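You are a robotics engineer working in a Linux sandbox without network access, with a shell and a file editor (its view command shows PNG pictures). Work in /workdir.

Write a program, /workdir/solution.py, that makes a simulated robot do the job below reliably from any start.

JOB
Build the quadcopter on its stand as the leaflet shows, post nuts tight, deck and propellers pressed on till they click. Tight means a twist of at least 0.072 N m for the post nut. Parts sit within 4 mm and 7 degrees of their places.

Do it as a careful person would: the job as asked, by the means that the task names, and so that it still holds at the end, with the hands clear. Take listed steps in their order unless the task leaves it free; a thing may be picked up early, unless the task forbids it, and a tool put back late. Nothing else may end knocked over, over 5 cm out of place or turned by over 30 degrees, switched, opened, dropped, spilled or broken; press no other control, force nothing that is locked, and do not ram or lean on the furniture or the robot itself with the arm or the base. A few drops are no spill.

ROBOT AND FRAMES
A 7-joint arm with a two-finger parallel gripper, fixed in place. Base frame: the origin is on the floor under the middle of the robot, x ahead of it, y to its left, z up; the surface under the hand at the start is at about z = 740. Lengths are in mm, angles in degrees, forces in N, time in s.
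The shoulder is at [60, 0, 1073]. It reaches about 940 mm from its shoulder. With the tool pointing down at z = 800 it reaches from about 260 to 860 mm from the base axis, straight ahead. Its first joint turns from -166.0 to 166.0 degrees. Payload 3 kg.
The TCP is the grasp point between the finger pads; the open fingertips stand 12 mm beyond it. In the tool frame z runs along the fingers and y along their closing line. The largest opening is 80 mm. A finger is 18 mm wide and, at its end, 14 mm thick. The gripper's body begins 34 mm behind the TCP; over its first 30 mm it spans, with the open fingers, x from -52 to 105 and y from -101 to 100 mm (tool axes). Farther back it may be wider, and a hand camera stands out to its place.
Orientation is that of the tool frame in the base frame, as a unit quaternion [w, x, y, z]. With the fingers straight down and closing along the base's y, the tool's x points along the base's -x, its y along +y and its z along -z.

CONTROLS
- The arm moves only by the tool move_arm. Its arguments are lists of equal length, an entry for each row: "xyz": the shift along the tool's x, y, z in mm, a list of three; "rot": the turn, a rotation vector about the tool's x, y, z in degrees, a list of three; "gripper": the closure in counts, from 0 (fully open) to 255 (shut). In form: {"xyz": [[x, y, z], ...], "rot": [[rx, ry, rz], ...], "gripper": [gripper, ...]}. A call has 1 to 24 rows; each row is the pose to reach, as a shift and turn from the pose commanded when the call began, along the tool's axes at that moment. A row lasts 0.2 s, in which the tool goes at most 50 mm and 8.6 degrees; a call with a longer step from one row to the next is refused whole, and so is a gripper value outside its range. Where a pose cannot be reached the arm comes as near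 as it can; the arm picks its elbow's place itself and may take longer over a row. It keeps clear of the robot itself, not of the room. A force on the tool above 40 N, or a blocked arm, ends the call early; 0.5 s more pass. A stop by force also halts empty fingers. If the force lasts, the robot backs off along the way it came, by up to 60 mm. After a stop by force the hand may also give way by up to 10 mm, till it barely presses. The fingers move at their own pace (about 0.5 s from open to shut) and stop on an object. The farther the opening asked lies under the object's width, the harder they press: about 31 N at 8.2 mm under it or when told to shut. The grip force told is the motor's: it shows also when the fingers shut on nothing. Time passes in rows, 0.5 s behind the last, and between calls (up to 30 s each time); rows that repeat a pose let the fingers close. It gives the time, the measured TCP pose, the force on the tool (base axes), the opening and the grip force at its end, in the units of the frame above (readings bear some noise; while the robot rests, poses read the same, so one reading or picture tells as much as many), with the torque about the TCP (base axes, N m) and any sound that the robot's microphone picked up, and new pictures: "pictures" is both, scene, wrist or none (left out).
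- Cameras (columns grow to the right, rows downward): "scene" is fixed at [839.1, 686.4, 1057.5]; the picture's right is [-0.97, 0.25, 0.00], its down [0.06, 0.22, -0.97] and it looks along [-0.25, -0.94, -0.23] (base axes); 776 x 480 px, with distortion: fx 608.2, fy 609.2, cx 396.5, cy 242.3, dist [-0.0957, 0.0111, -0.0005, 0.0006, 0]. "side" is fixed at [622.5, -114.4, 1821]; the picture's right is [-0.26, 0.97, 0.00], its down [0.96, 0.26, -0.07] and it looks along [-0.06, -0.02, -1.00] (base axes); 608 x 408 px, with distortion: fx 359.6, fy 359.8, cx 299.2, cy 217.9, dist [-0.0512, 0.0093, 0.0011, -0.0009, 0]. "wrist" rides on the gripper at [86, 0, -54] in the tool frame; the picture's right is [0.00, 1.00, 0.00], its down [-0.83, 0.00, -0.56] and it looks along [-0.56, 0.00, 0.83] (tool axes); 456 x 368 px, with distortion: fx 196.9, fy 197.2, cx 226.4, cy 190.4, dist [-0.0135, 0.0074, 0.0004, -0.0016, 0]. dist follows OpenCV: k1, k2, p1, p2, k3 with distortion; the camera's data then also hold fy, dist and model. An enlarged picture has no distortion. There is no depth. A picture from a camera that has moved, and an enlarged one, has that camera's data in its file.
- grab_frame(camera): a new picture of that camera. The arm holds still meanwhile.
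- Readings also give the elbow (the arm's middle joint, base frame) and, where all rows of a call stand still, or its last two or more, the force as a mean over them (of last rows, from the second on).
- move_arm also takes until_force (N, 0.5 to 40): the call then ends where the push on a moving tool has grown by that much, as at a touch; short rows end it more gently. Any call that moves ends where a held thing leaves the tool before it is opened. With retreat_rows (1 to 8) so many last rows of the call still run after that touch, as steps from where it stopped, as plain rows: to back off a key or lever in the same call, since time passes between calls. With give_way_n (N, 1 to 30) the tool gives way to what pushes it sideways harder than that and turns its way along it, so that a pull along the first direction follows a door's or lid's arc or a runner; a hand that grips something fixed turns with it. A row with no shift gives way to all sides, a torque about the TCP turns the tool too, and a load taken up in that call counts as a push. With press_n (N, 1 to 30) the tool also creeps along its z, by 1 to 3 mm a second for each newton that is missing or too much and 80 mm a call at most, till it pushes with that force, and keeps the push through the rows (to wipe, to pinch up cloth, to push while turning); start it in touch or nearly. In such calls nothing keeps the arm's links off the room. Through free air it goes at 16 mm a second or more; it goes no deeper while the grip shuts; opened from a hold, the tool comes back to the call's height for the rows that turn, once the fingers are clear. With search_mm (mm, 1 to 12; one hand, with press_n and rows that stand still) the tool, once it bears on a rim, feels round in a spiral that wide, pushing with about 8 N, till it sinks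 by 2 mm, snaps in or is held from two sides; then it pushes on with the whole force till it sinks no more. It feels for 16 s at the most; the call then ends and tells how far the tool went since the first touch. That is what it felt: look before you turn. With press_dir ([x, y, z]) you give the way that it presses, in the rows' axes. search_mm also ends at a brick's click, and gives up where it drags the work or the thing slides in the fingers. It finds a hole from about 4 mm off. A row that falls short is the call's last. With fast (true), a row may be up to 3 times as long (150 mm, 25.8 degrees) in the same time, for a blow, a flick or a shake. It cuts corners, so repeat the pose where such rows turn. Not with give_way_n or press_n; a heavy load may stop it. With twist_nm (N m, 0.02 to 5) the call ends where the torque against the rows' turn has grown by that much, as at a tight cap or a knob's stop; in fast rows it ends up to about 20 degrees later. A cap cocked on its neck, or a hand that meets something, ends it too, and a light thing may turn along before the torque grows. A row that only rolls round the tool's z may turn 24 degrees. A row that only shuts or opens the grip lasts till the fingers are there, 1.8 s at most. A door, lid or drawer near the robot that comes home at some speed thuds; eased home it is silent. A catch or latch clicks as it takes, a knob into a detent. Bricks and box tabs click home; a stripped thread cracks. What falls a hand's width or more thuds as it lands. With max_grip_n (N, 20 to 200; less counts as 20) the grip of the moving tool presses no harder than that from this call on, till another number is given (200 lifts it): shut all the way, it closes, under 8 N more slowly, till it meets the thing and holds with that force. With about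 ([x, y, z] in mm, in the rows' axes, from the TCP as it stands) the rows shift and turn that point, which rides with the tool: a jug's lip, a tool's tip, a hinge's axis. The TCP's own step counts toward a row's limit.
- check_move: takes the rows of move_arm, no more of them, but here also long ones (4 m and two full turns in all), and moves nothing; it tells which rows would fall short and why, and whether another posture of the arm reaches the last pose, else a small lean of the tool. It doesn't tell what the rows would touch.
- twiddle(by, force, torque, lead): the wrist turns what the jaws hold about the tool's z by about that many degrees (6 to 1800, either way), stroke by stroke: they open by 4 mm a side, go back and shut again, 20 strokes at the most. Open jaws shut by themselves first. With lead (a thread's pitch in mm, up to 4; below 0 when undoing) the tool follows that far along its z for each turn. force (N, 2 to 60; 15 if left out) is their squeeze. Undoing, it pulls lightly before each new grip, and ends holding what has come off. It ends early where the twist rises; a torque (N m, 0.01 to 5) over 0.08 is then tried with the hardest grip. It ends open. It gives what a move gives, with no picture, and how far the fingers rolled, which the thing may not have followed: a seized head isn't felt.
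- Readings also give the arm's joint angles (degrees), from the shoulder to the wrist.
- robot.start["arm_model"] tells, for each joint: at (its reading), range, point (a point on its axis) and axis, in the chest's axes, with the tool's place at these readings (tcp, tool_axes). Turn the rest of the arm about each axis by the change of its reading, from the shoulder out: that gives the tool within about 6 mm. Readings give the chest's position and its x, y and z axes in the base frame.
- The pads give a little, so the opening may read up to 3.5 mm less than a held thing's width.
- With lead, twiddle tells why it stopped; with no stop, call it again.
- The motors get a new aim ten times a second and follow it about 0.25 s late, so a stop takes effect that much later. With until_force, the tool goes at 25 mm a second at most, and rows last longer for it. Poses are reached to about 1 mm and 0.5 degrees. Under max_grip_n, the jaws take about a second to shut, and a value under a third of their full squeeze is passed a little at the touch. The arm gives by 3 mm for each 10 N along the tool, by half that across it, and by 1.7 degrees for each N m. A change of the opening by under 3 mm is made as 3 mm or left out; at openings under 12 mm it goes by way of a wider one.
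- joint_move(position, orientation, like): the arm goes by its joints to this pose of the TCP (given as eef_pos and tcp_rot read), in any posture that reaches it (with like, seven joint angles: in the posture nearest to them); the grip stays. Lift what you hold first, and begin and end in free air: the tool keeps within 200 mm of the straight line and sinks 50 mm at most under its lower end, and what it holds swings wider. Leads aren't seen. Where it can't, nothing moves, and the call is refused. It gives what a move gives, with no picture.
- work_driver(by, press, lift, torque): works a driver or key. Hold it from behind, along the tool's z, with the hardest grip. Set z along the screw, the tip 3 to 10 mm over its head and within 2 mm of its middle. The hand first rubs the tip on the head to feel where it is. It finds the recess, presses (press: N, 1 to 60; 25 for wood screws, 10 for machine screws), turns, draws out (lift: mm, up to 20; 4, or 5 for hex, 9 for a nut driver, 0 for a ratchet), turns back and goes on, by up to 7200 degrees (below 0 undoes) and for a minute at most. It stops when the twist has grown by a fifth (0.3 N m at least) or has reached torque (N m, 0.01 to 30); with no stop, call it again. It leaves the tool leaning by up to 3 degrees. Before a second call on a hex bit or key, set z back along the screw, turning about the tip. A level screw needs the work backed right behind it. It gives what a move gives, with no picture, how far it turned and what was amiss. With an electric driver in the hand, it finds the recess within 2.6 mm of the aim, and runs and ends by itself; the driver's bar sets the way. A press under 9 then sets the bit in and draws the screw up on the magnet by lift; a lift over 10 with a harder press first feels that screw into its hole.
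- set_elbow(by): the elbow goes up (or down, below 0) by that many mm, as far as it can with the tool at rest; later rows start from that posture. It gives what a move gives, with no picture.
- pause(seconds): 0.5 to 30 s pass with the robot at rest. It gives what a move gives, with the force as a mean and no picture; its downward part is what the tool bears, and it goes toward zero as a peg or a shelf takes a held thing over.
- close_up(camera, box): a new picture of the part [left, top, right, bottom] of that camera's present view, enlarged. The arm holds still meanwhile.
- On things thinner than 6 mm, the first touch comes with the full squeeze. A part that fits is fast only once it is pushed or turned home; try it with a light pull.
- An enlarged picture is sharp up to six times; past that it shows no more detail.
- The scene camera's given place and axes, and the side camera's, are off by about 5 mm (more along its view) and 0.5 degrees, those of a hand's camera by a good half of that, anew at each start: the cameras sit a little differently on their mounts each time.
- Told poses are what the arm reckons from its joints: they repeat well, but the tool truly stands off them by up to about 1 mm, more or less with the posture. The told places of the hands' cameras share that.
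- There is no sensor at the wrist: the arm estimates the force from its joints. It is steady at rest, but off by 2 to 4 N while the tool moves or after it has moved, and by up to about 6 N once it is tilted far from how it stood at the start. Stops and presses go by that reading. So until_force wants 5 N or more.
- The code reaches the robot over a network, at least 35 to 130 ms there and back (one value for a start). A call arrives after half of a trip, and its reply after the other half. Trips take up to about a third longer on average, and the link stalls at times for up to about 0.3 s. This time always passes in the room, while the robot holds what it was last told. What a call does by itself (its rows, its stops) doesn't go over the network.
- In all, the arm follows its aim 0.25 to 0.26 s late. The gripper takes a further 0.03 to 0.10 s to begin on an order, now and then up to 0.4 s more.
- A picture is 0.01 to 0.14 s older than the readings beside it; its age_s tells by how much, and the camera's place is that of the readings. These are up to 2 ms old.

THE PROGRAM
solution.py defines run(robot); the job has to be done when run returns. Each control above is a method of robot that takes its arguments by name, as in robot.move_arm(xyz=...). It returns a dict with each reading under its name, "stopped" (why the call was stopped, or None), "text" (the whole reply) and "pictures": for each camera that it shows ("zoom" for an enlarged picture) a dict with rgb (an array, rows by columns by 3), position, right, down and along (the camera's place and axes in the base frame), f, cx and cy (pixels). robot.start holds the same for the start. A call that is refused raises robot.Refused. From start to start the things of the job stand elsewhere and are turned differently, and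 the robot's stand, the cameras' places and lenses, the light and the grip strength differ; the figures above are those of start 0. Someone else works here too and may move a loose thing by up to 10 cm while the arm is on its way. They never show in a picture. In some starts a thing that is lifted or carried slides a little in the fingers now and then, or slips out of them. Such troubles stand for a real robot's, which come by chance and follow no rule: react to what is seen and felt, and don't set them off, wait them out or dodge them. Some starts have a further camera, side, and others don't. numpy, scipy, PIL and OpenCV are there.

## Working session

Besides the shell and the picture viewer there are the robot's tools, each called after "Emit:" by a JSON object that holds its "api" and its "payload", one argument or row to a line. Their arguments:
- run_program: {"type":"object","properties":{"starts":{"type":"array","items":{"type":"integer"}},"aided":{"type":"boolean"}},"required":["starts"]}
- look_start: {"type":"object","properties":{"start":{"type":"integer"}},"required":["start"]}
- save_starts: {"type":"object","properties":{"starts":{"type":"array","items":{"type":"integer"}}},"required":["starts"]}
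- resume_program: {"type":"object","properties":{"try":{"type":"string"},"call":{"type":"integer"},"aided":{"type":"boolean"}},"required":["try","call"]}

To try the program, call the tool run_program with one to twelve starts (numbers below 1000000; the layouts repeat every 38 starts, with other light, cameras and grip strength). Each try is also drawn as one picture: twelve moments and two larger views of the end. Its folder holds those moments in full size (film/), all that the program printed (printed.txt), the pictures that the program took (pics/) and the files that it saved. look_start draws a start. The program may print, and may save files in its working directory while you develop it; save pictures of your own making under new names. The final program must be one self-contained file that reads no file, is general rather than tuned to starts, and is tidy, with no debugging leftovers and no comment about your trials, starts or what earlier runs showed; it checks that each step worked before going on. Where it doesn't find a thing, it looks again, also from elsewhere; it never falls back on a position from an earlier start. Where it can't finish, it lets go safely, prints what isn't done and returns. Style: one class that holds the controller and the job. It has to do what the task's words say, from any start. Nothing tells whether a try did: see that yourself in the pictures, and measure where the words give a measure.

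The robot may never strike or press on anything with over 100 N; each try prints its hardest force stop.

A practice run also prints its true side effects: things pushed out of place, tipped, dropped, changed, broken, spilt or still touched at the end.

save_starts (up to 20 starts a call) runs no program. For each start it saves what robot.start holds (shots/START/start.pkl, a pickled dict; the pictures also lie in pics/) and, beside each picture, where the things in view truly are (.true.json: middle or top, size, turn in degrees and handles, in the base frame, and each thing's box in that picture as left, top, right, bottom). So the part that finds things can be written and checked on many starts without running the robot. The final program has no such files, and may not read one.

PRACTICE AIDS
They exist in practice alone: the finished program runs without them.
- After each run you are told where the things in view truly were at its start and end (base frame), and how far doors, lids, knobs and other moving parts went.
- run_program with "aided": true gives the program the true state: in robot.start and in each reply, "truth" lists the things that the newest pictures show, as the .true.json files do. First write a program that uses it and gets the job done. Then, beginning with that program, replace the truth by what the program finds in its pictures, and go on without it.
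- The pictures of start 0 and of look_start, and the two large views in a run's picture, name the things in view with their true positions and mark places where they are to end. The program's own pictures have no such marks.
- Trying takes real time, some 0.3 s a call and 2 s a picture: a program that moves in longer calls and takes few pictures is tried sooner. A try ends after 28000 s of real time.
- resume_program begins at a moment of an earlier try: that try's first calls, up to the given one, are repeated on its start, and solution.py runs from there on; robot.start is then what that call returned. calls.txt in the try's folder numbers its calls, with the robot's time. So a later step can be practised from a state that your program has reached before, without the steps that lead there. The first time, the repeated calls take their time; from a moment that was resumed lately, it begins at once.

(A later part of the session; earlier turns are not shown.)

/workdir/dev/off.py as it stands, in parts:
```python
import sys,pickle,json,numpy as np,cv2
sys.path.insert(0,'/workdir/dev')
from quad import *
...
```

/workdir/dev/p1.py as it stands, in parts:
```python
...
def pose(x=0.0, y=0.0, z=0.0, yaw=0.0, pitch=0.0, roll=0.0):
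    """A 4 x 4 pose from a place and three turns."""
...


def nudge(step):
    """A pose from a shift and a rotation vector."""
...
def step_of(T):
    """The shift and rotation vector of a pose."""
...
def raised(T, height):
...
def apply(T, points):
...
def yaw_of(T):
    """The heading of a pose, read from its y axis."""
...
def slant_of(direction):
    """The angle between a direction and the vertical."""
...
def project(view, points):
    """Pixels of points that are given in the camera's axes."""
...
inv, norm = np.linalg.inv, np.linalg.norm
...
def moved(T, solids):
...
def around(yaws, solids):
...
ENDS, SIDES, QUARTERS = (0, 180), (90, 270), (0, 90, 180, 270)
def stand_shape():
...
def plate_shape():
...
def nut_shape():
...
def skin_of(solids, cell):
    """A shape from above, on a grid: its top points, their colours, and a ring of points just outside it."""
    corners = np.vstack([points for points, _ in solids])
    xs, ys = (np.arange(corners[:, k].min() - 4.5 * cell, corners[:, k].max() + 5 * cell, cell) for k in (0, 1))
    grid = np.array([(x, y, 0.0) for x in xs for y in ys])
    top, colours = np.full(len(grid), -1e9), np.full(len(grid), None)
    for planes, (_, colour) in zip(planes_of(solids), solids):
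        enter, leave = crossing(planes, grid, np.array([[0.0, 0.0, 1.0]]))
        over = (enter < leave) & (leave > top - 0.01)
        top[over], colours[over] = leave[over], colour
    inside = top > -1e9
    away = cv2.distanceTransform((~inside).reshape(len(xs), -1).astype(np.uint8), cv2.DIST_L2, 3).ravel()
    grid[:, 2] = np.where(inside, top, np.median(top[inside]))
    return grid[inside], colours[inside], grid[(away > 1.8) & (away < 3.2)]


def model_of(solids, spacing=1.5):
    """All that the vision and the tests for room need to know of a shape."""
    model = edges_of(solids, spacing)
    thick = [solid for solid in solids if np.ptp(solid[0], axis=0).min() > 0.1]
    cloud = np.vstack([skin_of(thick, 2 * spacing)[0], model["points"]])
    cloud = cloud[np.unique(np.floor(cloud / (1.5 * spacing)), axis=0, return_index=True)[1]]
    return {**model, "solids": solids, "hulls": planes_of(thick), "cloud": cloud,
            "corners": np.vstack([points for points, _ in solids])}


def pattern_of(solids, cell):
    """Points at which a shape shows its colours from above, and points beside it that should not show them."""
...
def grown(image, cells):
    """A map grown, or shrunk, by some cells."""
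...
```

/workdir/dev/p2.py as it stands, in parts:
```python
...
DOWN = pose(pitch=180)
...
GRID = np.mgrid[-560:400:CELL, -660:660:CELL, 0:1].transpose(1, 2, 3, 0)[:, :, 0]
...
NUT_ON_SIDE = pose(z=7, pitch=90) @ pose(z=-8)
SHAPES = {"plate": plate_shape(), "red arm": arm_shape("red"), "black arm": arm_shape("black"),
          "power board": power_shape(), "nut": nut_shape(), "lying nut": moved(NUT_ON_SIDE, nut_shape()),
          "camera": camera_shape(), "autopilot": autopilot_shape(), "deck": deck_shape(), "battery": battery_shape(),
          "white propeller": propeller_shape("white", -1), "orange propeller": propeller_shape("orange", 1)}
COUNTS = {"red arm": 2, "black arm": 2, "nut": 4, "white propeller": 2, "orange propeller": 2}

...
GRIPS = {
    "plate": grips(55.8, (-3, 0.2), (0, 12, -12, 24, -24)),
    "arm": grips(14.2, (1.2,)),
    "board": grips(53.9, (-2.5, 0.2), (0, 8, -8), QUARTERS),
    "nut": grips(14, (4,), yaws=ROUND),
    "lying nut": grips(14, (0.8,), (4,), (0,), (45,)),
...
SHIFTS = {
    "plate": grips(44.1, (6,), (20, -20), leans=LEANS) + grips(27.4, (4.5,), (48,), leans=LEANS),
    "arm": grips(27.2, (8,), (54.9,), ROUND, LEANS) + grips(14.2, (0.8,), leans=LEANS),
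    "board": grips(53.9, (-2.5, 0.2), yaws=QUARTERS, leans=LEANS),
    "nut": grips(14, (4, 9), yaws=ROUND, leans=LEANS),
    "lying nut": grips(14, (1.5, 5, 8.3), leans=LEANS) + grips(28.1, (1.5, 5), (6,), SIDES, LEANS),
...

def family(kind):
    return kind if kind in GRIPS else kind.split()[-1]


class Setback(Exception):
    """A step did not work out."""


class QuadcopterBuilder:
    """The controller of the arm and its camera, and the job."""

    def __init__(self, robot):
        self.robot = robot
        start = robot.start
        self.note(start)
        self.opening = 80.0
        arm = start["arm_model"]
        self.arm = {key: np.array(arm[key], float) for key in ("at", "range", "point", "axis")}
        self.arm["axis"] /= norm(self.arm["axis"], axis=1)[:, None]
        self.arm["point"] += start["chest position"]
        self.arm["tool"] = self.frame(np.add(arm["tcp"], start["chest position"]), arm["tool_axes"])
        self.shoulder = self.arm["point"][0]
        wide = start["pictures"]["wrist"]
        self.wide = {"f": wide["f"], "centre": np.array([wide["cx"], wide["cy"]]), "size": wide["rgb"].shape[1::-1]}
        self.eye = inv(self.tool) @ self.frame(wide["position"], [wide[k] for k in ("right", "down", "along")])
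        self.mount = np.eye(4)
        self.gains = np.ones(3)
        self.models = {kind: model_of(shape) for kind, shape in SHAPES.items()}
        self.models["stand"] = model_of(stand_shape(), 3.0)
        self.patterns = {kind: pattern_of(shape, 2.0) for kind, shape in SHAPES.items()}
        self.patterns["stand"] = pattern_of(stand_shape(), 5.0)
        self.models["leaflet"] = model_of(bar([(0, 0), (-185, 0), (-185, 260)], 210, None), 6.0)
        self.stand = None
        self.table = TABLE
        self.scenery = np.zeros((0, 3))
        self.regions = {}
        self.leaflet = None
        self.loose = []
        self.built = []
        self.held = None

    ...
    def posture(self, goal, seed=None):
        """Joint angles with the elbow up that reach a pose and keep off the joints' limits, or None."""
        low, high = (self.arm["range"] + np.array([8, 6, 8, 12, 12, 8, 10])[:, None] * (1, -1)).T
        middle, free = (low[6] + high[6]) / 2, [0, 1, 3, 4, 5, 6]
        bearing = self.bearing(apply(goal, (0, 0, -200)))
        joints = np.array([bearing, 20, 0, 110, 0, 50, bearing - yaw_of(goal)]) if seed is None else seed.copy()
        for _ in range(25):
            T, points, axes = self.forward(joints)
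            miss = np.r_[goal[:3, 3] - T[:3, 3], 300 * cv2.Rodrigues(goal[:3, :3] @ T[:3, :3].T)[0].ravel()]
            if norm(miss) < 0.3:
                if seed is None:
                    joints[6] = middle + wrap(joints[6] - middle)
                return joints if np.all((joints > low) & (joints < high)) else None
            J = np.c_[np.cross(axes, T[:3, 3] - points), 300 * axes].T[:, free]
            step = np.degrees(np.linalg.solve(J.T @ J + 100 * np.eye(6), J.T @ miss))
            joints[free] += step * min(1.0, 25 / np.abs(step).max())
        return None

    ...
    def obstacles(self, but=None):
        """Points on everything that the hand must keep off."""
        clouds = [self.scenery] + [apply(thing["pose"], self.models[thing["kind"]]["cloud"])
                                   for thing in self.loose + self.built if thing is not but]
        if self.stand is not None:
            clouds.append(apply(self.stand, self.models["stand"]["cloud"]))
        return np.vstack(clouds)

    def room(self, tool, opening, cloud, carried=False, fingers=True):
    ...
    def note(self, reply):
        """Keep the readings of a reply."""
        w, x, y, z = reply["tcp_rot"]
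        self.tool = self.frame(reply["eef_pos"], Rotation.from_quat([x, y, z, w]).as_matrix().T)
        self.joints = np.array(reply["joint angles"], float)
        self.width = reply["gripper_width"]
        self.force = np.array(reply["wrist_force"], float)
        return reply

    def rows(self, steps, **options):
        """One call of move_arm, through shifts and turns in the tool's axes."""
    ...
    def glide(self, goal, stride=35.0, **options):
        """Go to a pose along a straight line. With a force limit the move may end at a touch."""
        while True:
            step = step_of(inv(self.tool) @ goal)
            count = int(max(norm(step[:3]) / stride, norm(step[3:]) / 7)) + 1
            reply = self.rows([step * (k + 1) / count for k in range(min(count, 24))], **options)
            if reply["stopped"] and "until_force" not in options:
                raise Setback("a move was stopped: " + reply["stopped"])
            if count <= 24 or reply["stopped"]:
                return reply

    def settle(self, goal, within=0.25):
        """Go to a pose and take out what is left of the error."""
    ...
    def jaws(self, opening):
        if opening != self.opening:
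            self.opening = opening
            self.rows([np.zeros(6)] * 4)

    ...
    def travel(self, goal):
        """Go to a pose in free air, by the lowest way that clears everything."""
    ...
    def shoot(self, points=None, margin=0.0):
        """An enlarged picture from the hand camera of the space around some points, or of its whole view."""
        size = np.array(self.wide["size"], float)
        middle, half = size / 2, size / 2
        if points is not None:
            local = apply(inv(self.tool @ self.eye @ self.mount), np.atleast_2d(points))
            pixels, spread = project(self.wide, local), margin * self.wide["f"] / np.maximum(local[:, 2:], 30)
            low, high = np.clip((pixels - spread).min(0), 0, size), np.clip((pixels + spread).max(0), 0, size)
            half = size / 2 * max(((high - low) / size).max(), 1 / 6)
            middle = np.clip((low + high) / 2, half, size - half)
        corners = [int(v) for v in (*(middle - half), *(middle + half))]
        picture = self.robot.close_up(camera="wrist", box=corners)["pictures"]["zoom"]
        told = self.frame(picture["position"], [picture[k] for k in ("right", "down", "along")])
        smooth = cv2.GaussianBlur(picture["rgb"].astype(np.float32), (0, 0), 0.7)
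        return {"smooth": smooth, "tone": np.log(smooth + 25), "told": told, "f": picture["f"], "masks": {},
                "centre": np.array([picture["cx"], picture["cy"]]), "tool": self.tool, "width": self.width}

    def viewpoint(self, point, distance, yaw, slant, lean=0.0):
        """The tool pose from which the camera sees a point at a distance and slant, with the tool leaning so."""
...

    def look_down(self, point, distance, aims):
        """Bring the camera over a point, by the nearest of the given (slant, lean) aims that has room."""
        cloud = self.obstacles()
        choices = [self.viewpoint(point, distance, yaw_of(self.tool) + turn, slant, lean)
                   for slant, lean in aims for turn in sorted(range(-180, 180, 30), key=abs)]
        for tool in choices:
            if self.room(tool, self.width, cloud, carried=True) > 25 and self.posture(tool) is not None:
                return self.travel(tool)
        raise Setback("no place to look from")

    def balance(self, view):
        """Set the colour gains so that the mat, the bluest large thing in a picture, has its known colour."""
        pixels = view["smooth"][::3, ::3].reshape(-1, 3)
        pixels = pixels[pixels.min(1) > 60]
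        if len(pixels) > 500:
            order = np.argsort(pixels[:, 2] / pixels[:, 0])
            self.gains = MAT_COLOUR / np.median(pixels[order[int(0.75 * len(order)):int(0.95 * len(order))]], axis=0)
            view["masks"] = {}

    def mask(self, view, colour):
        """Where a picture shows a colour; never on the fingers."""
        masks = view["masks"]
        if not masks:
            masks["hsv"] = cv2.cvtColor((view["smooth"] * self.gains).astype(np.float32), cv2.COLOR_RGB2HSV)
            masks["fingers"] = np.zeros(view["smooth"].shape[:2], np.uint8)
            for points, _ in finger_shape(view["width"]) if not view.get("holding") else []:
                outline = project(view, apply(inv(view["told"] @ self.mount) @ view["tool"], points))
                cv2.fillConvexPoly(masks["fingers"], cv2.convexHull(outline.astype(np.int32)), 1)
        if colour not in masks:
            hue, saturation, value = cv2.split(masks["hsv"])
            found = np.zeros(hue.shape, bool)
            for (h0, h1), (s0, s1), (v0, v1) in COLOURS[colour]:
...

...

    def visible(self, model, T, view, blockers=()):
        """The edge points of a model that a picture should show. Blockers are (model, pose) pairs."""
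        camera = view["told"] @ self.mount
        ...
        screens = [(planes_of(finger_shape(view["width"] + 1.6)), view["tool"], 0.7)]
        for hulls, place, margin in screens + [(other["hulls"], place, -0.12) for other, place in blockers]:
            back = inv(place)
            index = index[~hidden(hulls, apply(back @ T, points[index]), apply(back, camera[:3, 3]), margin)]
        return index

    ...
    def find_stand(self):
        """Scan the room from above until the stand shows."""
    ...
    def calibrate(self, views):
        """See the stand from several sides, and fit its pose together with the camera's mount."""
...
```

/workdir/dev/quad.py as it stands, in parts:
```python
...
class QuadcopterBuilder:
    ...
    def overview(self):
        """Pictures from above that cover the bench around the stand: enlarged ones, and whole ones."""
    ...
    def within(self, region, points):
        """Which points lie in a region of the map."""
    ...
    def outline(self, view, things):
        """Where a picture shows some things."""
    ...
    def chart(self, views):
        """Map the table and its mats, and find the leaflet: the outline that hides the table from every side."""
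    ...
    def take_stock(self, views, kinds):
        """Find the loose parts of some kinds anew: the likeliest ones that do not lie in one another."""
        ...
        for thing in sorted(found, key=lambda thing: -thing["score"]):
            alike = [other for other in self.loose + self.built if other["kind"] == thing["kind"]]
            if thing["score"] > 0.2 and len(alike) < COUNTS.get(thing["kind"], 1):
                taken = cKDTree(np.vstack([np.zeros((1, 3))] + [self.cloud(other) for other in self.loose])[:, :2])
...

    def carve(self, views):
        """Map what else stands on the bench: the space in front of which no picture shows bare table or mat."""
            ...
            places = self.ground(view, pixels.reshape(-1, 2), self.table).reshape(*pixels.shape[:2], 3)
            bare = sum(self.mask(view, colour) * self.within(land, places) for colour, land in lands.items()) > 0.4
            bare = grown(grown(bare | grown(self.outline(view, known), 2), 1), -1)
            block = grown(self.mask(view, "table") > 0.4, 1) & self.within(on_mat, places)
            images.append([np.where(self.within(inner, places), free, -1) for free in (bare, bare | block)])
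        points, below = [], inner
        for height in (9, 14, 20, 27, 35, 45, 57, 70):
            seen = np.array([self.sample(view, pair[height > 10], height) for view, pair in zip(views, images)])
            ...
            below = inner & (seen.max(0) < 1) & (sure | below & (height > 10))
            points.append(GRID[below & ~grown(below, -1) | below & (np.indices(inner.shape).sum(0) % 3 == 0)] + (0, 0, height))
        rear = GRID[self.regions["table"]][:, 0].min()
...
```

View /tmp/a.png

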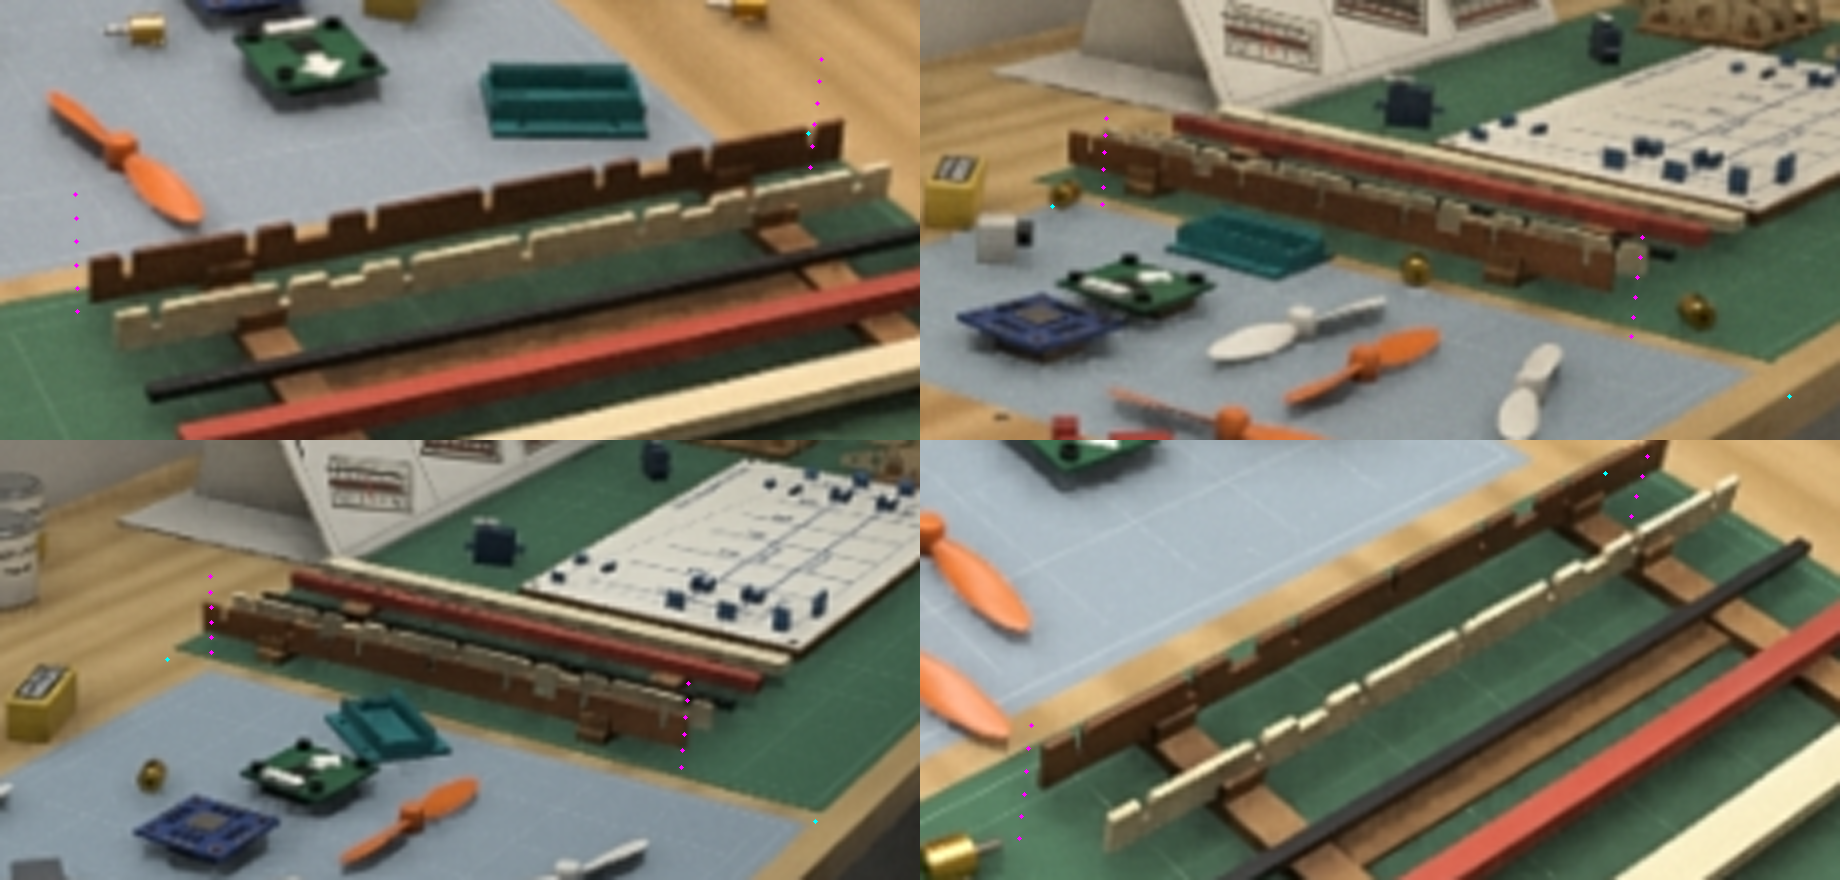

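```bash
cd /workdir/dev; python - <<'E'
s=open('p2.py').read()
s=s.replace("np.array([8, 6, 8, 12, 12, 8, 10])","np.array([8, 6, 8, 6, 12, 8, 10])")
s=s.replace('''        self.patterns["stand"] = pattern_of(stand_shape(), 5.0)
''','''        self.patterns["stand"] = pattern_of(stand_shape(), 5.0)
        self.models["stack"] = model_of(plate_shape() + around(QUARTERS, moved(pose(20, 20, 10), nut_shape())))
''')
s=s.replace('''        clouds = [self.scenery] + [apply(thing["pose"], self.models[thing["kind"]]["cloud"])
                                   for thing in self.loose + self.built if thing is not but]
        if self.stand is not None:
            clouds.append(apply(self.stand, self.models["stand"]["cloud"]))
        return np.vstack(clouds)
''','''        things = self.loose + self.built + ([] if self.stand is None else [{"kind": "stand", "pose": self.stand}])
        return np.vstack([self.scenery] + [self.cloud(thing) for thing in things if thing is not but])
''')
s=s.replace('''            self.rows([np.zeros(6)] * 4)''','''            self.rows([np.zeros(6)] * 3)''')
s=s.replace('''"centre": np.array([picture["cx"], picture["cy"]]), "tool": self.tool, "width": self.width}''','''"centre": np.array([picture["cx"], picture["cy"]]), "tool": self.tool, "width": self.width,
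                "held": [{**self.held, "pose": self.tool @ self.held["pose"]}] if self.held else []}''')
s=s.replace(''' if not view.get("holding") else []:''',''':''')
s=s.replace('''Blockers are (model, pose) pairs."""''','''Blockers are things that may hide them."""''')
s=s.replace('''        for hulls, place, margin in screens + [(other["hulls"], place, -0.12) for other, place in blockers]:
''','''        screens += [(self.models[other["kind"]]["hulls"], other["pose"], -0.12) for other in blockers]
        screens += [(self.models[other["kind"]]["hulls"], other["pose"], 0.7) for other in view["held"]]
        for hulls, place, margin in screens:
''')
open('p2.py','w').write(s)
s=open('p1.py').read()
s=s.replace('''"corners": np.vstack([points for points, _ in solids])}''','''"corners": corners, "middle": (corners.min(0) + corners.max(0)) / 2}''')
s=s.replace('''    return {**model, "solids"''','''    corners = np.vstack([points for points, _ in solids])
    return {**model, "solids"''')
open('p1.py','w').write(s)
s=open('p3.py').read()
s=s.replace('''self.within(land, places) for colour, land in lands.items()) > 0.4
            bare = grown(grown(bare | grown(self.outline(view, known), 2), 1), -1)
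''','''self.within(land, places) for colour, land in lands.items()) > 0.7
            bare |= grown(self.outline(view, known), 3)
''')
s=s.replace('''        for height in (9, 14, 20, 27, 35, 45, 57, 70):''','''        for height in (9, 15, 23, 32, 45, 57, 70):''')
s=s.replace('''            points.append(GRID[below''','''            if height > 32:
                below = grown(grown(below, -4), 4)
            points.append(GRID[below''')
s=s.replace('''            alike = [other for other in self.loose + self.built if other["kind"] == thing["kind"]]
            if thing["score"] > 0.2 and len(alike) < COUNTS.get(thing["kind"], 1):''','''            alike = [other for other in self.loose + self.built if other["kind"] in guises(thing["kind"])]
            if thing["score"] > 0.2 and len(alike) < COUNTS.get(thing["kind"], 1):''')
open('p3.py','w').write(s)
s=open('p2.py').read()
s=s.replace('''"nut": 4, "white''','''"nut": 4, "lying nut": 4, "white''')
s=s.replace('''class Setback''','''def guises(kind):
    """The kinds under which a part may be seen."""
    return ("lying nut", "nut") if kind.endswith("nut") else (kind,)


class Setback''')
open('p2.py','w').write(s)
E
cat > p4.py <<'E'

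    # ------------------------------------------------------------ measuring parts

    def corners(self, thing):
        return apply(thing["pose"], self.models[thing["kind"]]["corners"])

    def middle(self, thing):
        return apply(thing["pose"], self.models[thing["kind"]]["middle"])

    def neighbours(self, thing):
        """The known things that may hide some of a thing."""
        things = [other for other in self.loose + self.built if other is not thing]
        return [other for other in things if norm(self.middle(other) - self.middle(thing)) < 130]

    def sight(self, thing):
        """Look down on a loose part and find it by its colours, also if it has been moved. Returns the picture."""
        expected, kinds = self.middle(thing), guises(thing["kind"])
        self.look_down(expected, 220, AIMS)
        view = self.shoot(expected, 150)
        others = [other for other in self.loose if other is not thing] + self.built + [self.leaflet]
        found = [(score - norm(apply(place, self.models[kind]["middle"]) - expected) / 900, kind, place) for kind in kinds
                 for score, place in self.spot(kind, view, lambda p: norm(p - expected, axis=1) < 170, 3, others)]
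        score, kind, place = max(found, key=lambda item: item[0], default=(0, None, None))
        if score < 0.35:
            raise Lost(f"the {thing['kind']} is not where it was")
        thing.update(kind=kind, pose=place)
        if norm(self.middle(thing) - expected) > 40:
            self.look_down(self.middle(thing), 220, AIMS)
        return self.shoot(self.corners(thing), 14)

    def locate(self, thing):
        """Measure a loose part's pose from two sides. It may lie flat, on a block, or lean on something."""
        views = [self.sight(thing)]
        centre = self.middle(thing)
        self.look_down(centre, 190, AIMS[2:], away=70)
        views.append(self.shoot(self.corners(thing), 14))
        places = [(score, kind, place) for kind in guises(thing["kind"])
                  for score, place in self.spot(kind, views[0], lambda p: norm(p - centre, axis=1) < 70, 1)]
        blockers, best = [other for other in self.neighbours(thing) if other in_list self.built], (0.0, None, None)
        for _, kind, place in sorted(places, key=lambda item: -item[0]):
            for start in STARTS:
                T, shown = self.fit(self.models[kind], place @ start, views, (4, 4, 6, 6, 6, 5),
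                                    (4, 3, 2, 1.4, 1, 0.7, 0.5), blockers)
                best = max(best, (shown, kind, T), key=lambda item: item[0])
                if shown > 0.85:
                    break
        shown, kind, T = best
        if shown < 0.55:
            raise Lost(f"the {thing['kind']} does not look as it should")
        if slant_of(T[:3, 2]) < 3:
            level, fine = self.fit(self.models[kind], pose(*T[:3, 3], yaw_of(T)), views, (1, 1, 1, 0, 0, 1), (1, 0.7, 0.5), blockers)
            T = level if fine > shown - 0.04 else T
        thing.update(kind=kind, pose=T)

    def check_held(self, view=None):
        """Measure where the part sits in the fingers, as it may have slid or turned."""
        held, model = self.held, self.models[self.held["kind"]]
        if abs(self.width - held["width"]) > 4:
            raise Setback(f"the {held['kind']} has left the fingers")
        view = {**(view or self.shoot(apply(self.tool @ held["pose"], model["corners"]), 6)), "held": []}
        mix = (held["pose"][:3, :3] ** 2).T
        slack = lambda *sizes: np.sqrt(np.r_[mix @ np.square(sizes[:3]), mix @ np.square(sizes[3:])])
        T, shown = self.fit(model, view["tool"] @ held["pose"], [view], slack(0.6, 0.4, 0.25, 0.3, 0.5, 1), (1.5, 1, 0.7, 0.5, 0.35))
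        if shown < held.get("shown", 0.85) - 0.08:
            for x, z, turn in itertools.product((0, -3, 3), (0, 3), (0, -7, 7, -16, 16)):
                again = self.fit(model, view["tool"] @ pose(x, 0, z + 8, 0, turn) @ pose(z=-8) @ held["pose"], [view],
                                 slack(3, 0.4, 3, 0.5, 6, 1), (3, 2, 1.4, 1, 0.7, 0.5, 0.35))
                if again[1] > shown + 0.04:
                    T, shown = again
                    if shown > 0.85:
                        break
        if shown < 0.45:
            raise Setback(f"the {held['kind']} does not sit in the fingers as it should")
        held.update(pose=inv(view["tool"]) @ T, shown=shown)

    # ------------------------------------------------------------ taking and setting down

    def ease(self, tool, opening, cloud):
        """The room that the hand has on its way down to a pose; -1 if it cannot get there."""
        if apply(tool, [(x, y * (opening / 2 + 14), 12) for x in (-9, 9) for y in (-1, 1)])[:, 2].min() < self.table - 0.8:
            return -1.0
        room = min(self.room(tool, opening, cloud), self.room(tool, opening, cloud, fingers=False) - 3)
        if room > 0:
            room = min(room, *(self.room(raised(tool, height), opening, cloud) for height in (15, HOVER)))
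        joints = self.posture(tool) if room > 0 else None
        return -1.0 if joints is None or self.posture(raised(tool, HOVER), joints) is None else room

    def nearby(self, point, but=None):
        cloud = self.obstacles(but)
        return cloud[norm(cloud[:, :2] - point[:2], axis=1) < 320]

    def choose_grip(self, thing, ways, fits=lambda grip, width: True):
        """The first of some grips that has good room around a part, else the one with most: (grip, width, opening)."""
        cloud, own, best = self.nearby(self.middle(thing), thing), self.cloud(thing), (0.7, None)
        for grip, width in ways:
            tool = thing["pose"] @ grip
            for opening in (min(80, width + 10), width + 5):
                room = min(self.ease(tool, opening, cloud), 2.5) + (opening - width - 5) / 5
                if room > best[0] and room > 0.7 + (opening - width - 5) / 5 and self.room(tool, opening, own, fingers=False) > 2 and fits(grip, width):
                    best = room, (grip, width, opening)
            if best[0] > 3.4:
                break
        return best[1]

    def descend(self, goal, force=8.0, stride=3.0):
        """Go down to a pose until a touch. Returns how far above it the tool has stayed."""
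        self.glide(goal, stride, until_force=force)
        return self.tool[2, 3] - goal[2, 3]

    def grasp(self, thing, grip, width, opening):
        """Take a part and lift it."""
        model = self.models[thing["kind"]]
        self.travel(raised(thing["pose"] @ grip, HOVER))
        self.jaws(opening)
        T, shown = self.fit(model, thing["pose"], [self.shoot(self.corners(thing), 8)], (2, 2, 0.15, 0, 0, 2),
                            (2.5, 1.7, 1.1, 0.7, 0.5), self.neighbours(thing))
        if shown < 0.5:
            raise Setback(f"the {thing['kind']} has moved")
        thing["pose"] = T
        self.settle(raised(T @ grip, max(8.0, self.corners(thing)[:, 2].max() + 14 - (T @ grip)[2, 3])))
        if self.descend(T @ grip) > 1.5:
            raise Setback(f"the fingers met something beside the {thing['kind']}")
        self.jaws(0)
        if not -4 < self.width - width < 2.5:
            self.jaws(opening)
            raise Setback(f"the fingers did not get the {thing['kind']}")
        inside = inv(self.tool) @ T
        self.held = {"kind": thing["kind"], "width": self.width, "pose": nudge(step_of(inside @ grip) * (1, 0, 1, 0, 1, 0)) @ inv(grip)}
        self.loose = [other for other in self.loose if other is not thing]
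        if T[2, 3] > self.table + 3:
            under = self.cloud(thing)
            under[:, 2] = self.table + 10
            self.scenery = np.vstack([self.scenery, under[norm(under[:, :2] - self.middle(thing)[:2], axis=1) < 28]])
        self.glide(raised(self.tool, HOVER), 15.0)
        self.check_held()

    def let_go(self, gap=3.5):
        """Open the fingers and lift them off the part. Returns it as a thing."""
        thing = {"kind": self.held["kind"], "pose": self.tool @ self.held["pose"]}
        self.held = None
        self.jaws(min(80.0, self.width + 1 + 2 * gap))
        self.glide(raised(self.tool, HOVER), 15.0)
        return thing

    def free_spots(self):
        """Places on the mat within easy reach, the roomiest first."""
        cloud = self.obstacles()
        spots = apply(self.stand, GRID[::5, ::5][grown(self.regions["mat"], -8)[::5, ::5]])
        room = cKDTree(cloud[:, :2]).query(spots[:, :2])[0]
        reach = norm(spots[:, :2] - self.shoulder[:2], axis=1)
        score = np.minimum(room, 110) - np.maximum(np.abs(reach - 520) - 130, 0) - 0.02 * norm(spots - self.tool[:3, 3], axis=1)
        chosen = []
        for spot in spots[np.argsort(-score)]:
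            if len(chosen) < 25 and all(norm(spot - other) > 35 for other in chosen):
                chosen.append(spot)
        return chosen

    def set_down(self, wanted=lambda thing: True, lean=None):
        """Put the held part on a free place of the mat, where it can then be taken as wanted. Returns it.

        With lean, the tool leans so and the part is let go a little aslant, to settle by itself.
        """
        kind, width = self.held["kind"], self.held["width"]
        model = self.models[kind]

        def tool_for(place):
            tool = place @ inv(self.held["pose"])
            if lean is not None:
                tool = pose(yaw=yaw_of(tool), pitch=lean) @ DOWN
                tool[:3, 3] = place[:3, 3] - apply(tool, self.held["pose"][:3, 3])
            low = min(apply(tool @ self.held["pose"], model["corners"])[:, 2].min(),
                      apply(tool, [(-9, 0, 12), (9, 0, 12)])[:, 2].min() - 0.5)
            return raised(tool, self.table - low)

        for spot in self.free_spots():
            cloud = self.nearby(spot)
            tree = cKDTree(cloud[:, :2])
            for turn in sorted(range(-180, 180, 20), key=abs):
                place = pose(*spot, yaw_of(self.tool @ self.held["pose"]) + turn) @ pose(*-model["middle"][:2])
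                thing = {"kind": kind, "pose": place}
                if (tree.query(self.cloud(thing)[:, :2])[0].min() > 14 and self.ease(tool_for(place), width + 9, cloud) > 3
                        and wanted(thing)):
                    self.travel(raised(tool_for(place), HOVER))
                    self.check_held()
                    self.glide(raised(tool_for(place), 6), 20.0)
                    self.descend(raised(tool_for(place), -0.3), 6.0, 1.5)
                    self.let_go()
                    self.loose.append(thing)
                    return thing
        raise Setback(f"no free place for the {kind}")

    def fetch(self, kind, seats):
        """Get a part of a kind into the fingers so that it can go to one of some seats. Returns that seat."""
        def plan(thing):
            if thing["kind"] == "lying nut":
                return self.choose_grip(thing, GRIPS["lying nut"])
            return self.choose_grip(thing, GRIPS[family(kind)], lambda grip, width: self.seat_for(kind, grip, width, seats) is not None)

        def shift(thing):
            T = thing["pose"]
            level = inv(T) @ pose(*T[:3, 3], yaw_of(T))
            ways = SHIFTS[family(thing["kind"])]
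            return self.choose_grip(thing, ways + [(level @ grip, width) for grip, width in ways] * int(slant_of(T[:3, 2]) > 1))

        if not any(thing["kind"] in guises(kind) for thing in self.loose):
            self.survey(guises(kind))
        things = [thing for thing in self.loose if thing["kind"] in guises(kind)]
        if not things:
            raise Setback(f"no {kind} is to be seen")
        thing = min(things, key=lambda thing: 0 if plan(thing) else 1 if shift(thing) else 2) if len(things) > 1 else things[0]
        for _ in range(5):
            try:
                self.locate(thing)
            except Lost:
                self.loose = [other for other in self.loose if other is not thing]
                raise
            way = plan(thing)
            if way and thing["kind"] == kind:
                self.grasp(thing, *way)
                return self.seat_for(kind, way[0], way[1], seats)
            if way:
                self.grasp(thing, *way)
                self.held.update(kind="nut", pose=self.held["pose"] @ NUT_ON_SIDE)
                thing = self.set_down(plan, lean=-28)
            elif way := shift(thing):
                self.grasp(thing, *way)
                thing = self.set_down(plan)
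            else:
                raise Setback(f"the fingers have no room at the {kind}")
        raise Setback(f"the {kind} could not be taken")

    # ------------------------------------------------------------ fitting parts

    def clearance(self, tool, width, most):
        """How far above a pose the fingers have room to open, up to some height; None if they have none."""
        cloud = self.nearby(tool[:3, 3])
        for height in np.arange(0, most + 0.1, 0.5):
            if self.ease(raised(tool, height), width + 5, cloud) > 0.3:
                return height
        return None

    def seat_for(self, kind, grip, width, seats):
        """The seat, as (base, offset), that the hand reaches best with a grip; None if it reaches none."""
        choices = []
        for base, offset in seats:
            tool = base["pose"] @ offset @ grip
            if self.clearance(tool, width, DROP.get(family(kind), 0)) is not None:
                choices.append((abs(self.posture(tool)[6] - self.arm["range"][6].mean()), base, offset))
        return min(choices, key=lambda item: item[0])[1:] if choices else None

    def remeasure(self, base, views):
        """Fit a part of the build to pictures anew."""
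        kind = base["kind"]
        if kind == "plate" and sum(thing["kind"] == "nut" for thing in self.built) == 4:
            kind = "stack"
        blockers = [thing for thing in self.built if thing is not base and (kind, thing["kind"]) != ("stack", "nut")]
        base["pose"], shown = self.fit(self.models[kind], base["pose"], views, (1, 1, 0.4, 0.1, 0.1, 1),
                                       (2, 1.4, 1, 0.7, 0.5, 0.35), blockers)
        if shown < 0.4:
            raise Setback(f"the {base['kind']} does not look as it should")

    def line_up(self, base, offset, entry):
        """Bring the held part just over the height at which it enters its seat. Returns the tool's pose when seated."""
        goal = lambda: base["pose"] @ offset @ inv(self.held["pose"])
        reach = self.models[self.held["kind"]]["corners"]
        views = []
        for height in (entry + 45, entry + 8):
            (self.settle if views else self.travel)(raised(goal(), height))
            self.check_held()
            views.append(self.shoot(np.vstack([apply(base["pose"] @ offset, reach), self.corners(base)]), 4))
            self.remeasure(base, views)
        self.settle(raised(goal(), entry + 2), 0.15)
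        return goal()

    def insert(self, base, offset):
        """Lower the held part into its seat."""
        kind = self.held["kind"]
        entry = ENTRY[family(kind)]
        for attempt in range(3):
            goal = self.line_up(base, offset, entry)
            drop = self.clearance(goal, self.held["width"], 5) or 0.0
            left = self.descend(raised(goal, drop or -1.0), 7.0, 1.5) - (0 if drop else 1.0)
            if left < SHORT.get(family(kind), 1.2):
                return left
            self.glide(raised(self.tool, entry + 10), 15.0)
        raise Setback(f"the {kind} does not go into its seat")

    def inspect(self, thing, seat):
        """Measure a part that has been let go at its seat. Returns how far off it is, in the seat's axes."""
        views = [self.shoot(apply(seat, self.models[thing["kind"]]["corners"]), 8)]
        self.look_down(seat[:3, 3], 170, AIMS[1:], away=70)
        views.append(self.shoot(apply(seat, self.models[thing["kind"]]["corners"]), 8))
        fits = [self.fit(self.models[thing["kind"]], seat @ start, views, (2, 2, 2, 2, 2, 2), (2.5, 1.7, 1.1, 0.7, 0.5), self.built)
                for start in (np.eye(4), pose(z=4))]
        thing["pose"], shown = max(fits, key=lambda item: item[1])
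        return step_of(inv(seat) @ thing["pose"]), shown
E
sed -i 's/if other in_list self.built\]/if any(other is part for part in self.built)]/' p4.py
python - <<'E'
s=open('/workdir/dev/p2.py').read()
s=s.replace('''def family(kind):''','''# How far above its seat a part first meets its guides, how far above it a first touch may leave it, and from how high it may be let go.
ENTRY = {"plate": 7, "arm": 16, "board": 12, "nut": 9, "camera": 8.5, "autopilot": 12, "deck": 5, "battery": 12.5,
         "propeller": 9.5}
SHORT = {"nut": 8.5, "deck": 4.5, "propeller": 8.5}
DROP = {"arm": 4.5}
HOVER = 45.0
# Ways to look at a spot, as (slant of the line of sight, lean of the tool), and first guesses of how a part may lie.
AIMS = [(3, 15), (15, 10), (28, 0), (38, 0), (38, -15), (50, -25)]
STARTS = [np.eye(4), pose(z=10), pose(z=5, roll=12), pose(z=5, roll=-12), pose(z=5, pitch=8), pose(z=5, pitch=-8),
          pose(z=3, roll=25), pose(z=3, roll=-25)]


def family(kind):''')
s=s.replace('''class QuadcopterBuilder:''','''class Lost(Setback):
    """A loose part is not where it was seen."""


class QuadcopterBuilder:''')
old=s[s.index("    def look_down("):s.index("    def balance(")]
new='''    def look_down(self, point, distance, aims, away=0):
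        """Bring the camera over a point, by the first of some (slant, lean) aims that has room; turned away by some degrees if it can."""
        cloud = self.obstacles()
        turns = sorted(range(-180, 180, 30), key=lambda turn: abs(abs(turn) - away))
        for (slant, lean), turn in itertools.product(aims, turns):
            tool = self.viewpoint(point, distance, yaw_of(self.tool) + turn, slant, lean)
            joints = self.posture(tool) if self.room(tool, self.width, cloud, carried=True) > 25 else None
            if joints is not None and abs(joints[6] - self.joints[6]) < 200:
                return self.travel(tool)
        raise Setback("no place to look from")

'''
s=s.replace(old,new)
open('/workdir/dev/p2.py','w').write(s)
E
cat > p5.py <<'E'

    # ------------------------------------------------------------ the job

    def survey(self, kinds):
        near, wide = self.overview()
        self.take_stock(near, kinds)
        self.carve(near + wide)

    def get_ready(self):
        first = self.find_stand()
        near, wide = self.overview()
        self.calibrate(first + near)
        self.chart(near + wide)
        self.take_stock(near, [kind for kind in SHAPES if kind != "nut"])
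        self.carve(near + wide)
E
cat > mk.sh <<'E'
#!/bin/bash
cd /workdir/dev; cat p1.py p2.py p3.py p4.py p5.py > quad.py
E
./mk.sh; cat > devrun.py <<'E'
import sys,time,pickle,traceback
sys.path.insert(0,'/workdir/dev')
from quad import *
import quad
np.set_printoptions(precision=2,suppress=True,linewidth=200)
class Dev(QuadcopterBuilder):
    """logs fits and calls"""
    def __init__(s,robot):
        s.logf=open('log.txt','a'); s.n=0; s.pics=0; s.clock=0; s.last=None; s.t0=time.process_time()
        super().__init__(robot)
    def log(s,*a):
        print(f'[{s.n} t{s.clock:.0f}]',*a,file=s.logf,flush=True)
    def note(s,r):
        s.n+=1; s.clock=r.get('clock',0); s.reply=r
        if r.get('stopped'): s.log('   stopped:',r['stopped'],'F',np.array(r['wrist_force']))
        if r.get('sound') or r.get('sounds'): s.log('   sound:',r.get('sound'),r.get('sounds'))
        return super().note(r)
    def shoot(s,*a,**k):
        s.n+=1; return super().shoot(*a,**k)
    def rel(s,T): 
        T=inv(s.stand)@T; return f'{T[:3,3]} yaw {yaw_of(T):.1f} tilt {slant_of(T[:3,2]):.1f}'
    def fit(s,model,T,views,*a,**k):
        r=super().fit(model,T,views,*a,**k); s.last=(model,r,views,a[2] if len(a)>2 else k.get('blockers',()))
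        s.fits=getattr(s,'fits',[])+[s.last]; return r
    def snap(s,tag,T=None):
        c=[f for f in getattr(s,'fits',[]) if T is None or np.allclose(f[1][0],T,atol=1e-6)] or [s.last]
        model,(T,sh),views,bl=c[-1]; s.fits=[]; ims=[]
        for v in views[-2:]:
            im=np.clip(v['smooth'],0,255).astype(np.uint8)
            idx=s.visible(model,T,v,bl)
            for p in project(v,apply(inv(v['told']@s.mount)@T,model['points'][idx])): cv2.circle(im,(int(round(p[0])),int(round(p[1]))),0,(0,255,0),-1)
            ims.append(im)
        s.pics+=1; cv2.imwrite(f'o{s.pics:03d}_{tag.replace(" ","_")}.jpg',np.hstack(ims)[:,:,::-1],[1,92]); return f'shown {sh:.2f} o{s.pics:03d}'
    def locate(s,t):
        s.fits=[]; before=s.middle(t)
        try: super().locate(t)
        finally:
            n=len(s.fits); s.log('locate',t['kind'],s.rel(t['pose']),f'moved {norm(s.middle(t)-before):.1f} fits {n}',s.snap('loc_'+t['kind'],t['pose']) if s.last else '')
    def check_held(s,view=None):
        s.fits=[]; b=s.held['pose']
        try: super().check_held(view)
        finally:
            n=len(s.fits); s.log('  held',s.held['kind'],'w',s.width,'d',step_of(s.held['pose']@inv(b)),'dp',s.held['pose'][:3,3]-b[:3,3],'fits',n,s.snap('held',s.tool@s.held['pose']) if n else '')
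    def remeasure(s,base,views):
        b=base['pose']
        try: super().remeasure(base,views)
        finally: s.log('  base',base['kind'],step_of(inv(b)@base['pose']),s.snap('base'))
    def grasp(s,t,g,w,o):
        s.log('grasp',t['kind'],'grip',g[:3,3],f'yaw {yaw_of(g):.0f} lean {slant_of(g[:3,2]):.0f} w {w} o {o}')
        super().grasp(t,g,w,o)
    def descend(s,goal,*a,**k):
        r=super().descend(goal,*a,**k); s.log('  descend left',round(r,2),'err',step_of(inv(goal)@s.tool),'F',s.force); return r
    def set_down(s,*a,**k):
        t=super().set_down(*a,**k); s.log('set down',t['kind'],s.rel(t['pose'])); return t
    def inspect(s,t,seat):
        r=super().inspect(t,seat); s.log('inspect',t['kind'],r[0],s.snap('insp',t['pose'])); return r
    def state(s): return {k:getattr(s,k) for k in ('stand','table','scenery','regions','leaflet','loose','built','held','mount','gains','opening')}
    def save(s,tag):
        s.log('SAVE',tag,f'cpu {time.process_time()-s.t0:.0f}'); pickle.dump(s.state(),open(f'state_{tag}.pkl','wb'))
E
cat > ../solution.py <<'E'
import sys; sys.path.insert(0,'/workdir/dev')
from devrun import *
def run(robot):
    b=Dev(robot)
    b.get_ready(); b.save('ready'); b.log(len(b.loose),list(b.reply.keys()))
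    stand={'kind':'stand','pose':b.stand}
    def step(kind,seats):
        base,off=b.fetch(kind,seats)
        b.insert(base,off)
        t=b.let_go(2)
        b.inspect(t,base['pose']@off); b.built.append(t); b.save(str(len(b.built))); return t
    try:
        plate=step('plate',[(stand,pose(z=19))])
        for kind,yaw in (('red arm',45),('red arm',315),('black arm',135),('black arm',225)):
            step(kind,[(plate,pose(yaw=yaw)@pose(58.25,0,3))])
        step('power board',[(plate,pose(z=7,yaw=y)) for y in QUARTERS])
    except Exception as e:
        b.log(traceback.format_exc()); print(repr(e))
E
```

```text
(no output)
```

Emit:
{"api": "run_program", "payload": {
  "starts": [7,4]
}}

```text
start 7: the program ran to its end; ended at 365 s after 333 calls; force stops 0; side effects: qd board is still touched; picture: runs/009_start7/film.png
truly, at the start (base frame, mm): frame plate middle [356.0, 478.0, 749.0], turned 111.0 degrees; red motor arm middle [568.0, 679.0, 755.0], turned -177.0 degrees; red motor arm middle [297.0, 627.0, 755.0], turned 94.0 degrees; black motor arm middle [380.0, 636.0, 755.0], turned -109.0 degrees; black motor arm middle [605.0, 542.0, 755.0], turned 72.0 degrees; power board middle [508.0, 157.0, 752.0], turned -92.0 degrees; autopilot board middle [513.0, 65.0, 753.0], turned 0.0 degrees; flight camera middle [619.0, 334.0, 751.0], turned -110.0 degrees; small battery middle [718.0, -22.0, 753.0], turned 69.0 degrees; post nut middle [323.0, 259.0, 747.0], turned -145.0 degrees; post nut middle [620.0, 52.0, 747.0], turned 171.0 degrees; post nut middle [601.0, 234.0, 747.0], turned -43.0 degrees; post nut middle [568.0, 323.0, 747.0], turned -73.0 degrees; battery deck middle [502.0, -27.0, 748.0], turned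 -174.0 degrees; orange propeller middle [570.0, 13.0, 747.0], turned -91.0 degrees; white propeller middle [358.0, -15.0, 747.0], turned 46.0 degrees
truly, at the end (base frame, mm): frame plate middle [458.0, 336.0, 769.0], turned -90.0 degrees; red motor arm middle [410.0, 288.0, 779.0], turned -135.0 degrees; red motor arm middle [411.0, 383.0, 779.0], turned 135.0 degrees; black motor arm middle [506.0, 288.0, 779.0], turned -45.0 degrees; black motor arm middle [506.0, 384.0, 779.0], turned 45.0 degrees; power board middle [459.0, 336.0, 792.0], turned -180.0 degrees; autopilot board middle [513.0, 65.0, 753.0], turned 0.0 degrees; flight camera middle [619.0, 334.0, 751.0], turned -110.0 degrees; small battery middle [718.0, -22.0, 753.0], turned 69.0 degrees; post nut middle [323.0, 259.0, 747.0], turned -145.0 degrees; post nut middle [620.0, 52.0, 747.0], turned 171.0 degrees; post nut middle [601.0, 234.0, 747.0], turned -43.0 degrees; post nut middle [568.0, 323.0, 747.0], turned -73.0 degrees; battery deck middle [502.0, -27.0, 748.0], turned -174.0 degrees; orange propeller middle [570.0, 13.0, 747.0], turned -91.0 degrees; white propeller middle [358.0, -15.0, 747.0], turned 46.0 degrees
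Setback('the power board does not go into its seat')

start 4: the program ran to its end; ended at 283 s after 260 calls; force stops 0; side effects: qd arm2 is still touched; picture: runs/009_start4/film.png
truly, at the start (base frame, mm): frame plate middle [439.0, 569.0, 749.0], turned 129.0 degrees; red motor arm middle [315.0, 480.0, 755.0], turned -133.0 degrees; red motor arm middle [186.0, 487.0, 755.0], turned -36.0 degrees; black motor arm middle [279.0, 542.0, 755.0], turned -114.0 degrees; black motor arm middle [423.0, 715.0, 755.0], turned -83.0 degrees; power board middle [646.0, 292.0, 752.0], turned -45.0 degrees; autopilot board middle [703.0, 221.0, 753.0], turned 42.0 degrees; flight camera middle [726.0, 289.0, 751.0], turned -8.0 degrees; small battery middle [787.0, 267.0, 753.0], turned -81.0 degrees; post nut middle [307.0, 350.0, 747.0], turned -103.0 degrees; post nut middle [687.0, -23.0, 747.0], turned -145.0 degrees; post nut middle [633.0, -7.0, 747.0], turned 16.0 degrees; post nut middle [606.0, 331.0, 747.0], turned -159.0 degrees; battery deck middle [546.0, 247.0, 748.0], turned -162.0 degrees; orange propeller middle [643.0, 72.0, 747.0], turned -35.0 degrees; white propeller middle [558.0, 83.0, 747.0], turned -44.0 degrees
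truly, at the end (base frame, mm): frame plate middle [476.0, 384.0, 769.0], turned -45.0 degrees; red motor arm middle [409.0, 384.0, 779.0], turned 180.0 degrees; red motor arm middle [476.0, 316.0, 779.0], turned -89.0 degrees; black motor arm middle [476.0, 448.0, 819.0], turned 90.0 degrees; black motor arm middle [543.0, 384.0, 779.0], turned 1.0 degrees; power board middle [646.0, 292.0, 752.0], turned -45.0 degrees; autopilot board middle [703.0, 221.0, 753.0], turned 42.0 degrees; flight camera middle [726.0, 289.0, 751.0], turned -8.0 degrees; small battery middle [787.0, 267.0, 753.0], turned -81.0 degrees; post nut middle [307.0, 350.0, 747.0], turned -103.0 degrees; post nut middle [687.0, -23.0, 747.0], turned -145.0 degrees; post nut middle [633.0, -7.0, 747.0], turned 16.0 degrees; post nut middle [606.0, 331.0, 747.0], turned -159.0 degrees; battery deck middle [546.0, 247.0, 748.0], turned -162.0 degrees; orange propeller middle [643.0, 72.0, 747.0], turned -35.0 degrees; white propeller middle [558.0, 83.0, 747.0], turned -44.0 degrees
Setback('the black arm does not go into its seat')
```

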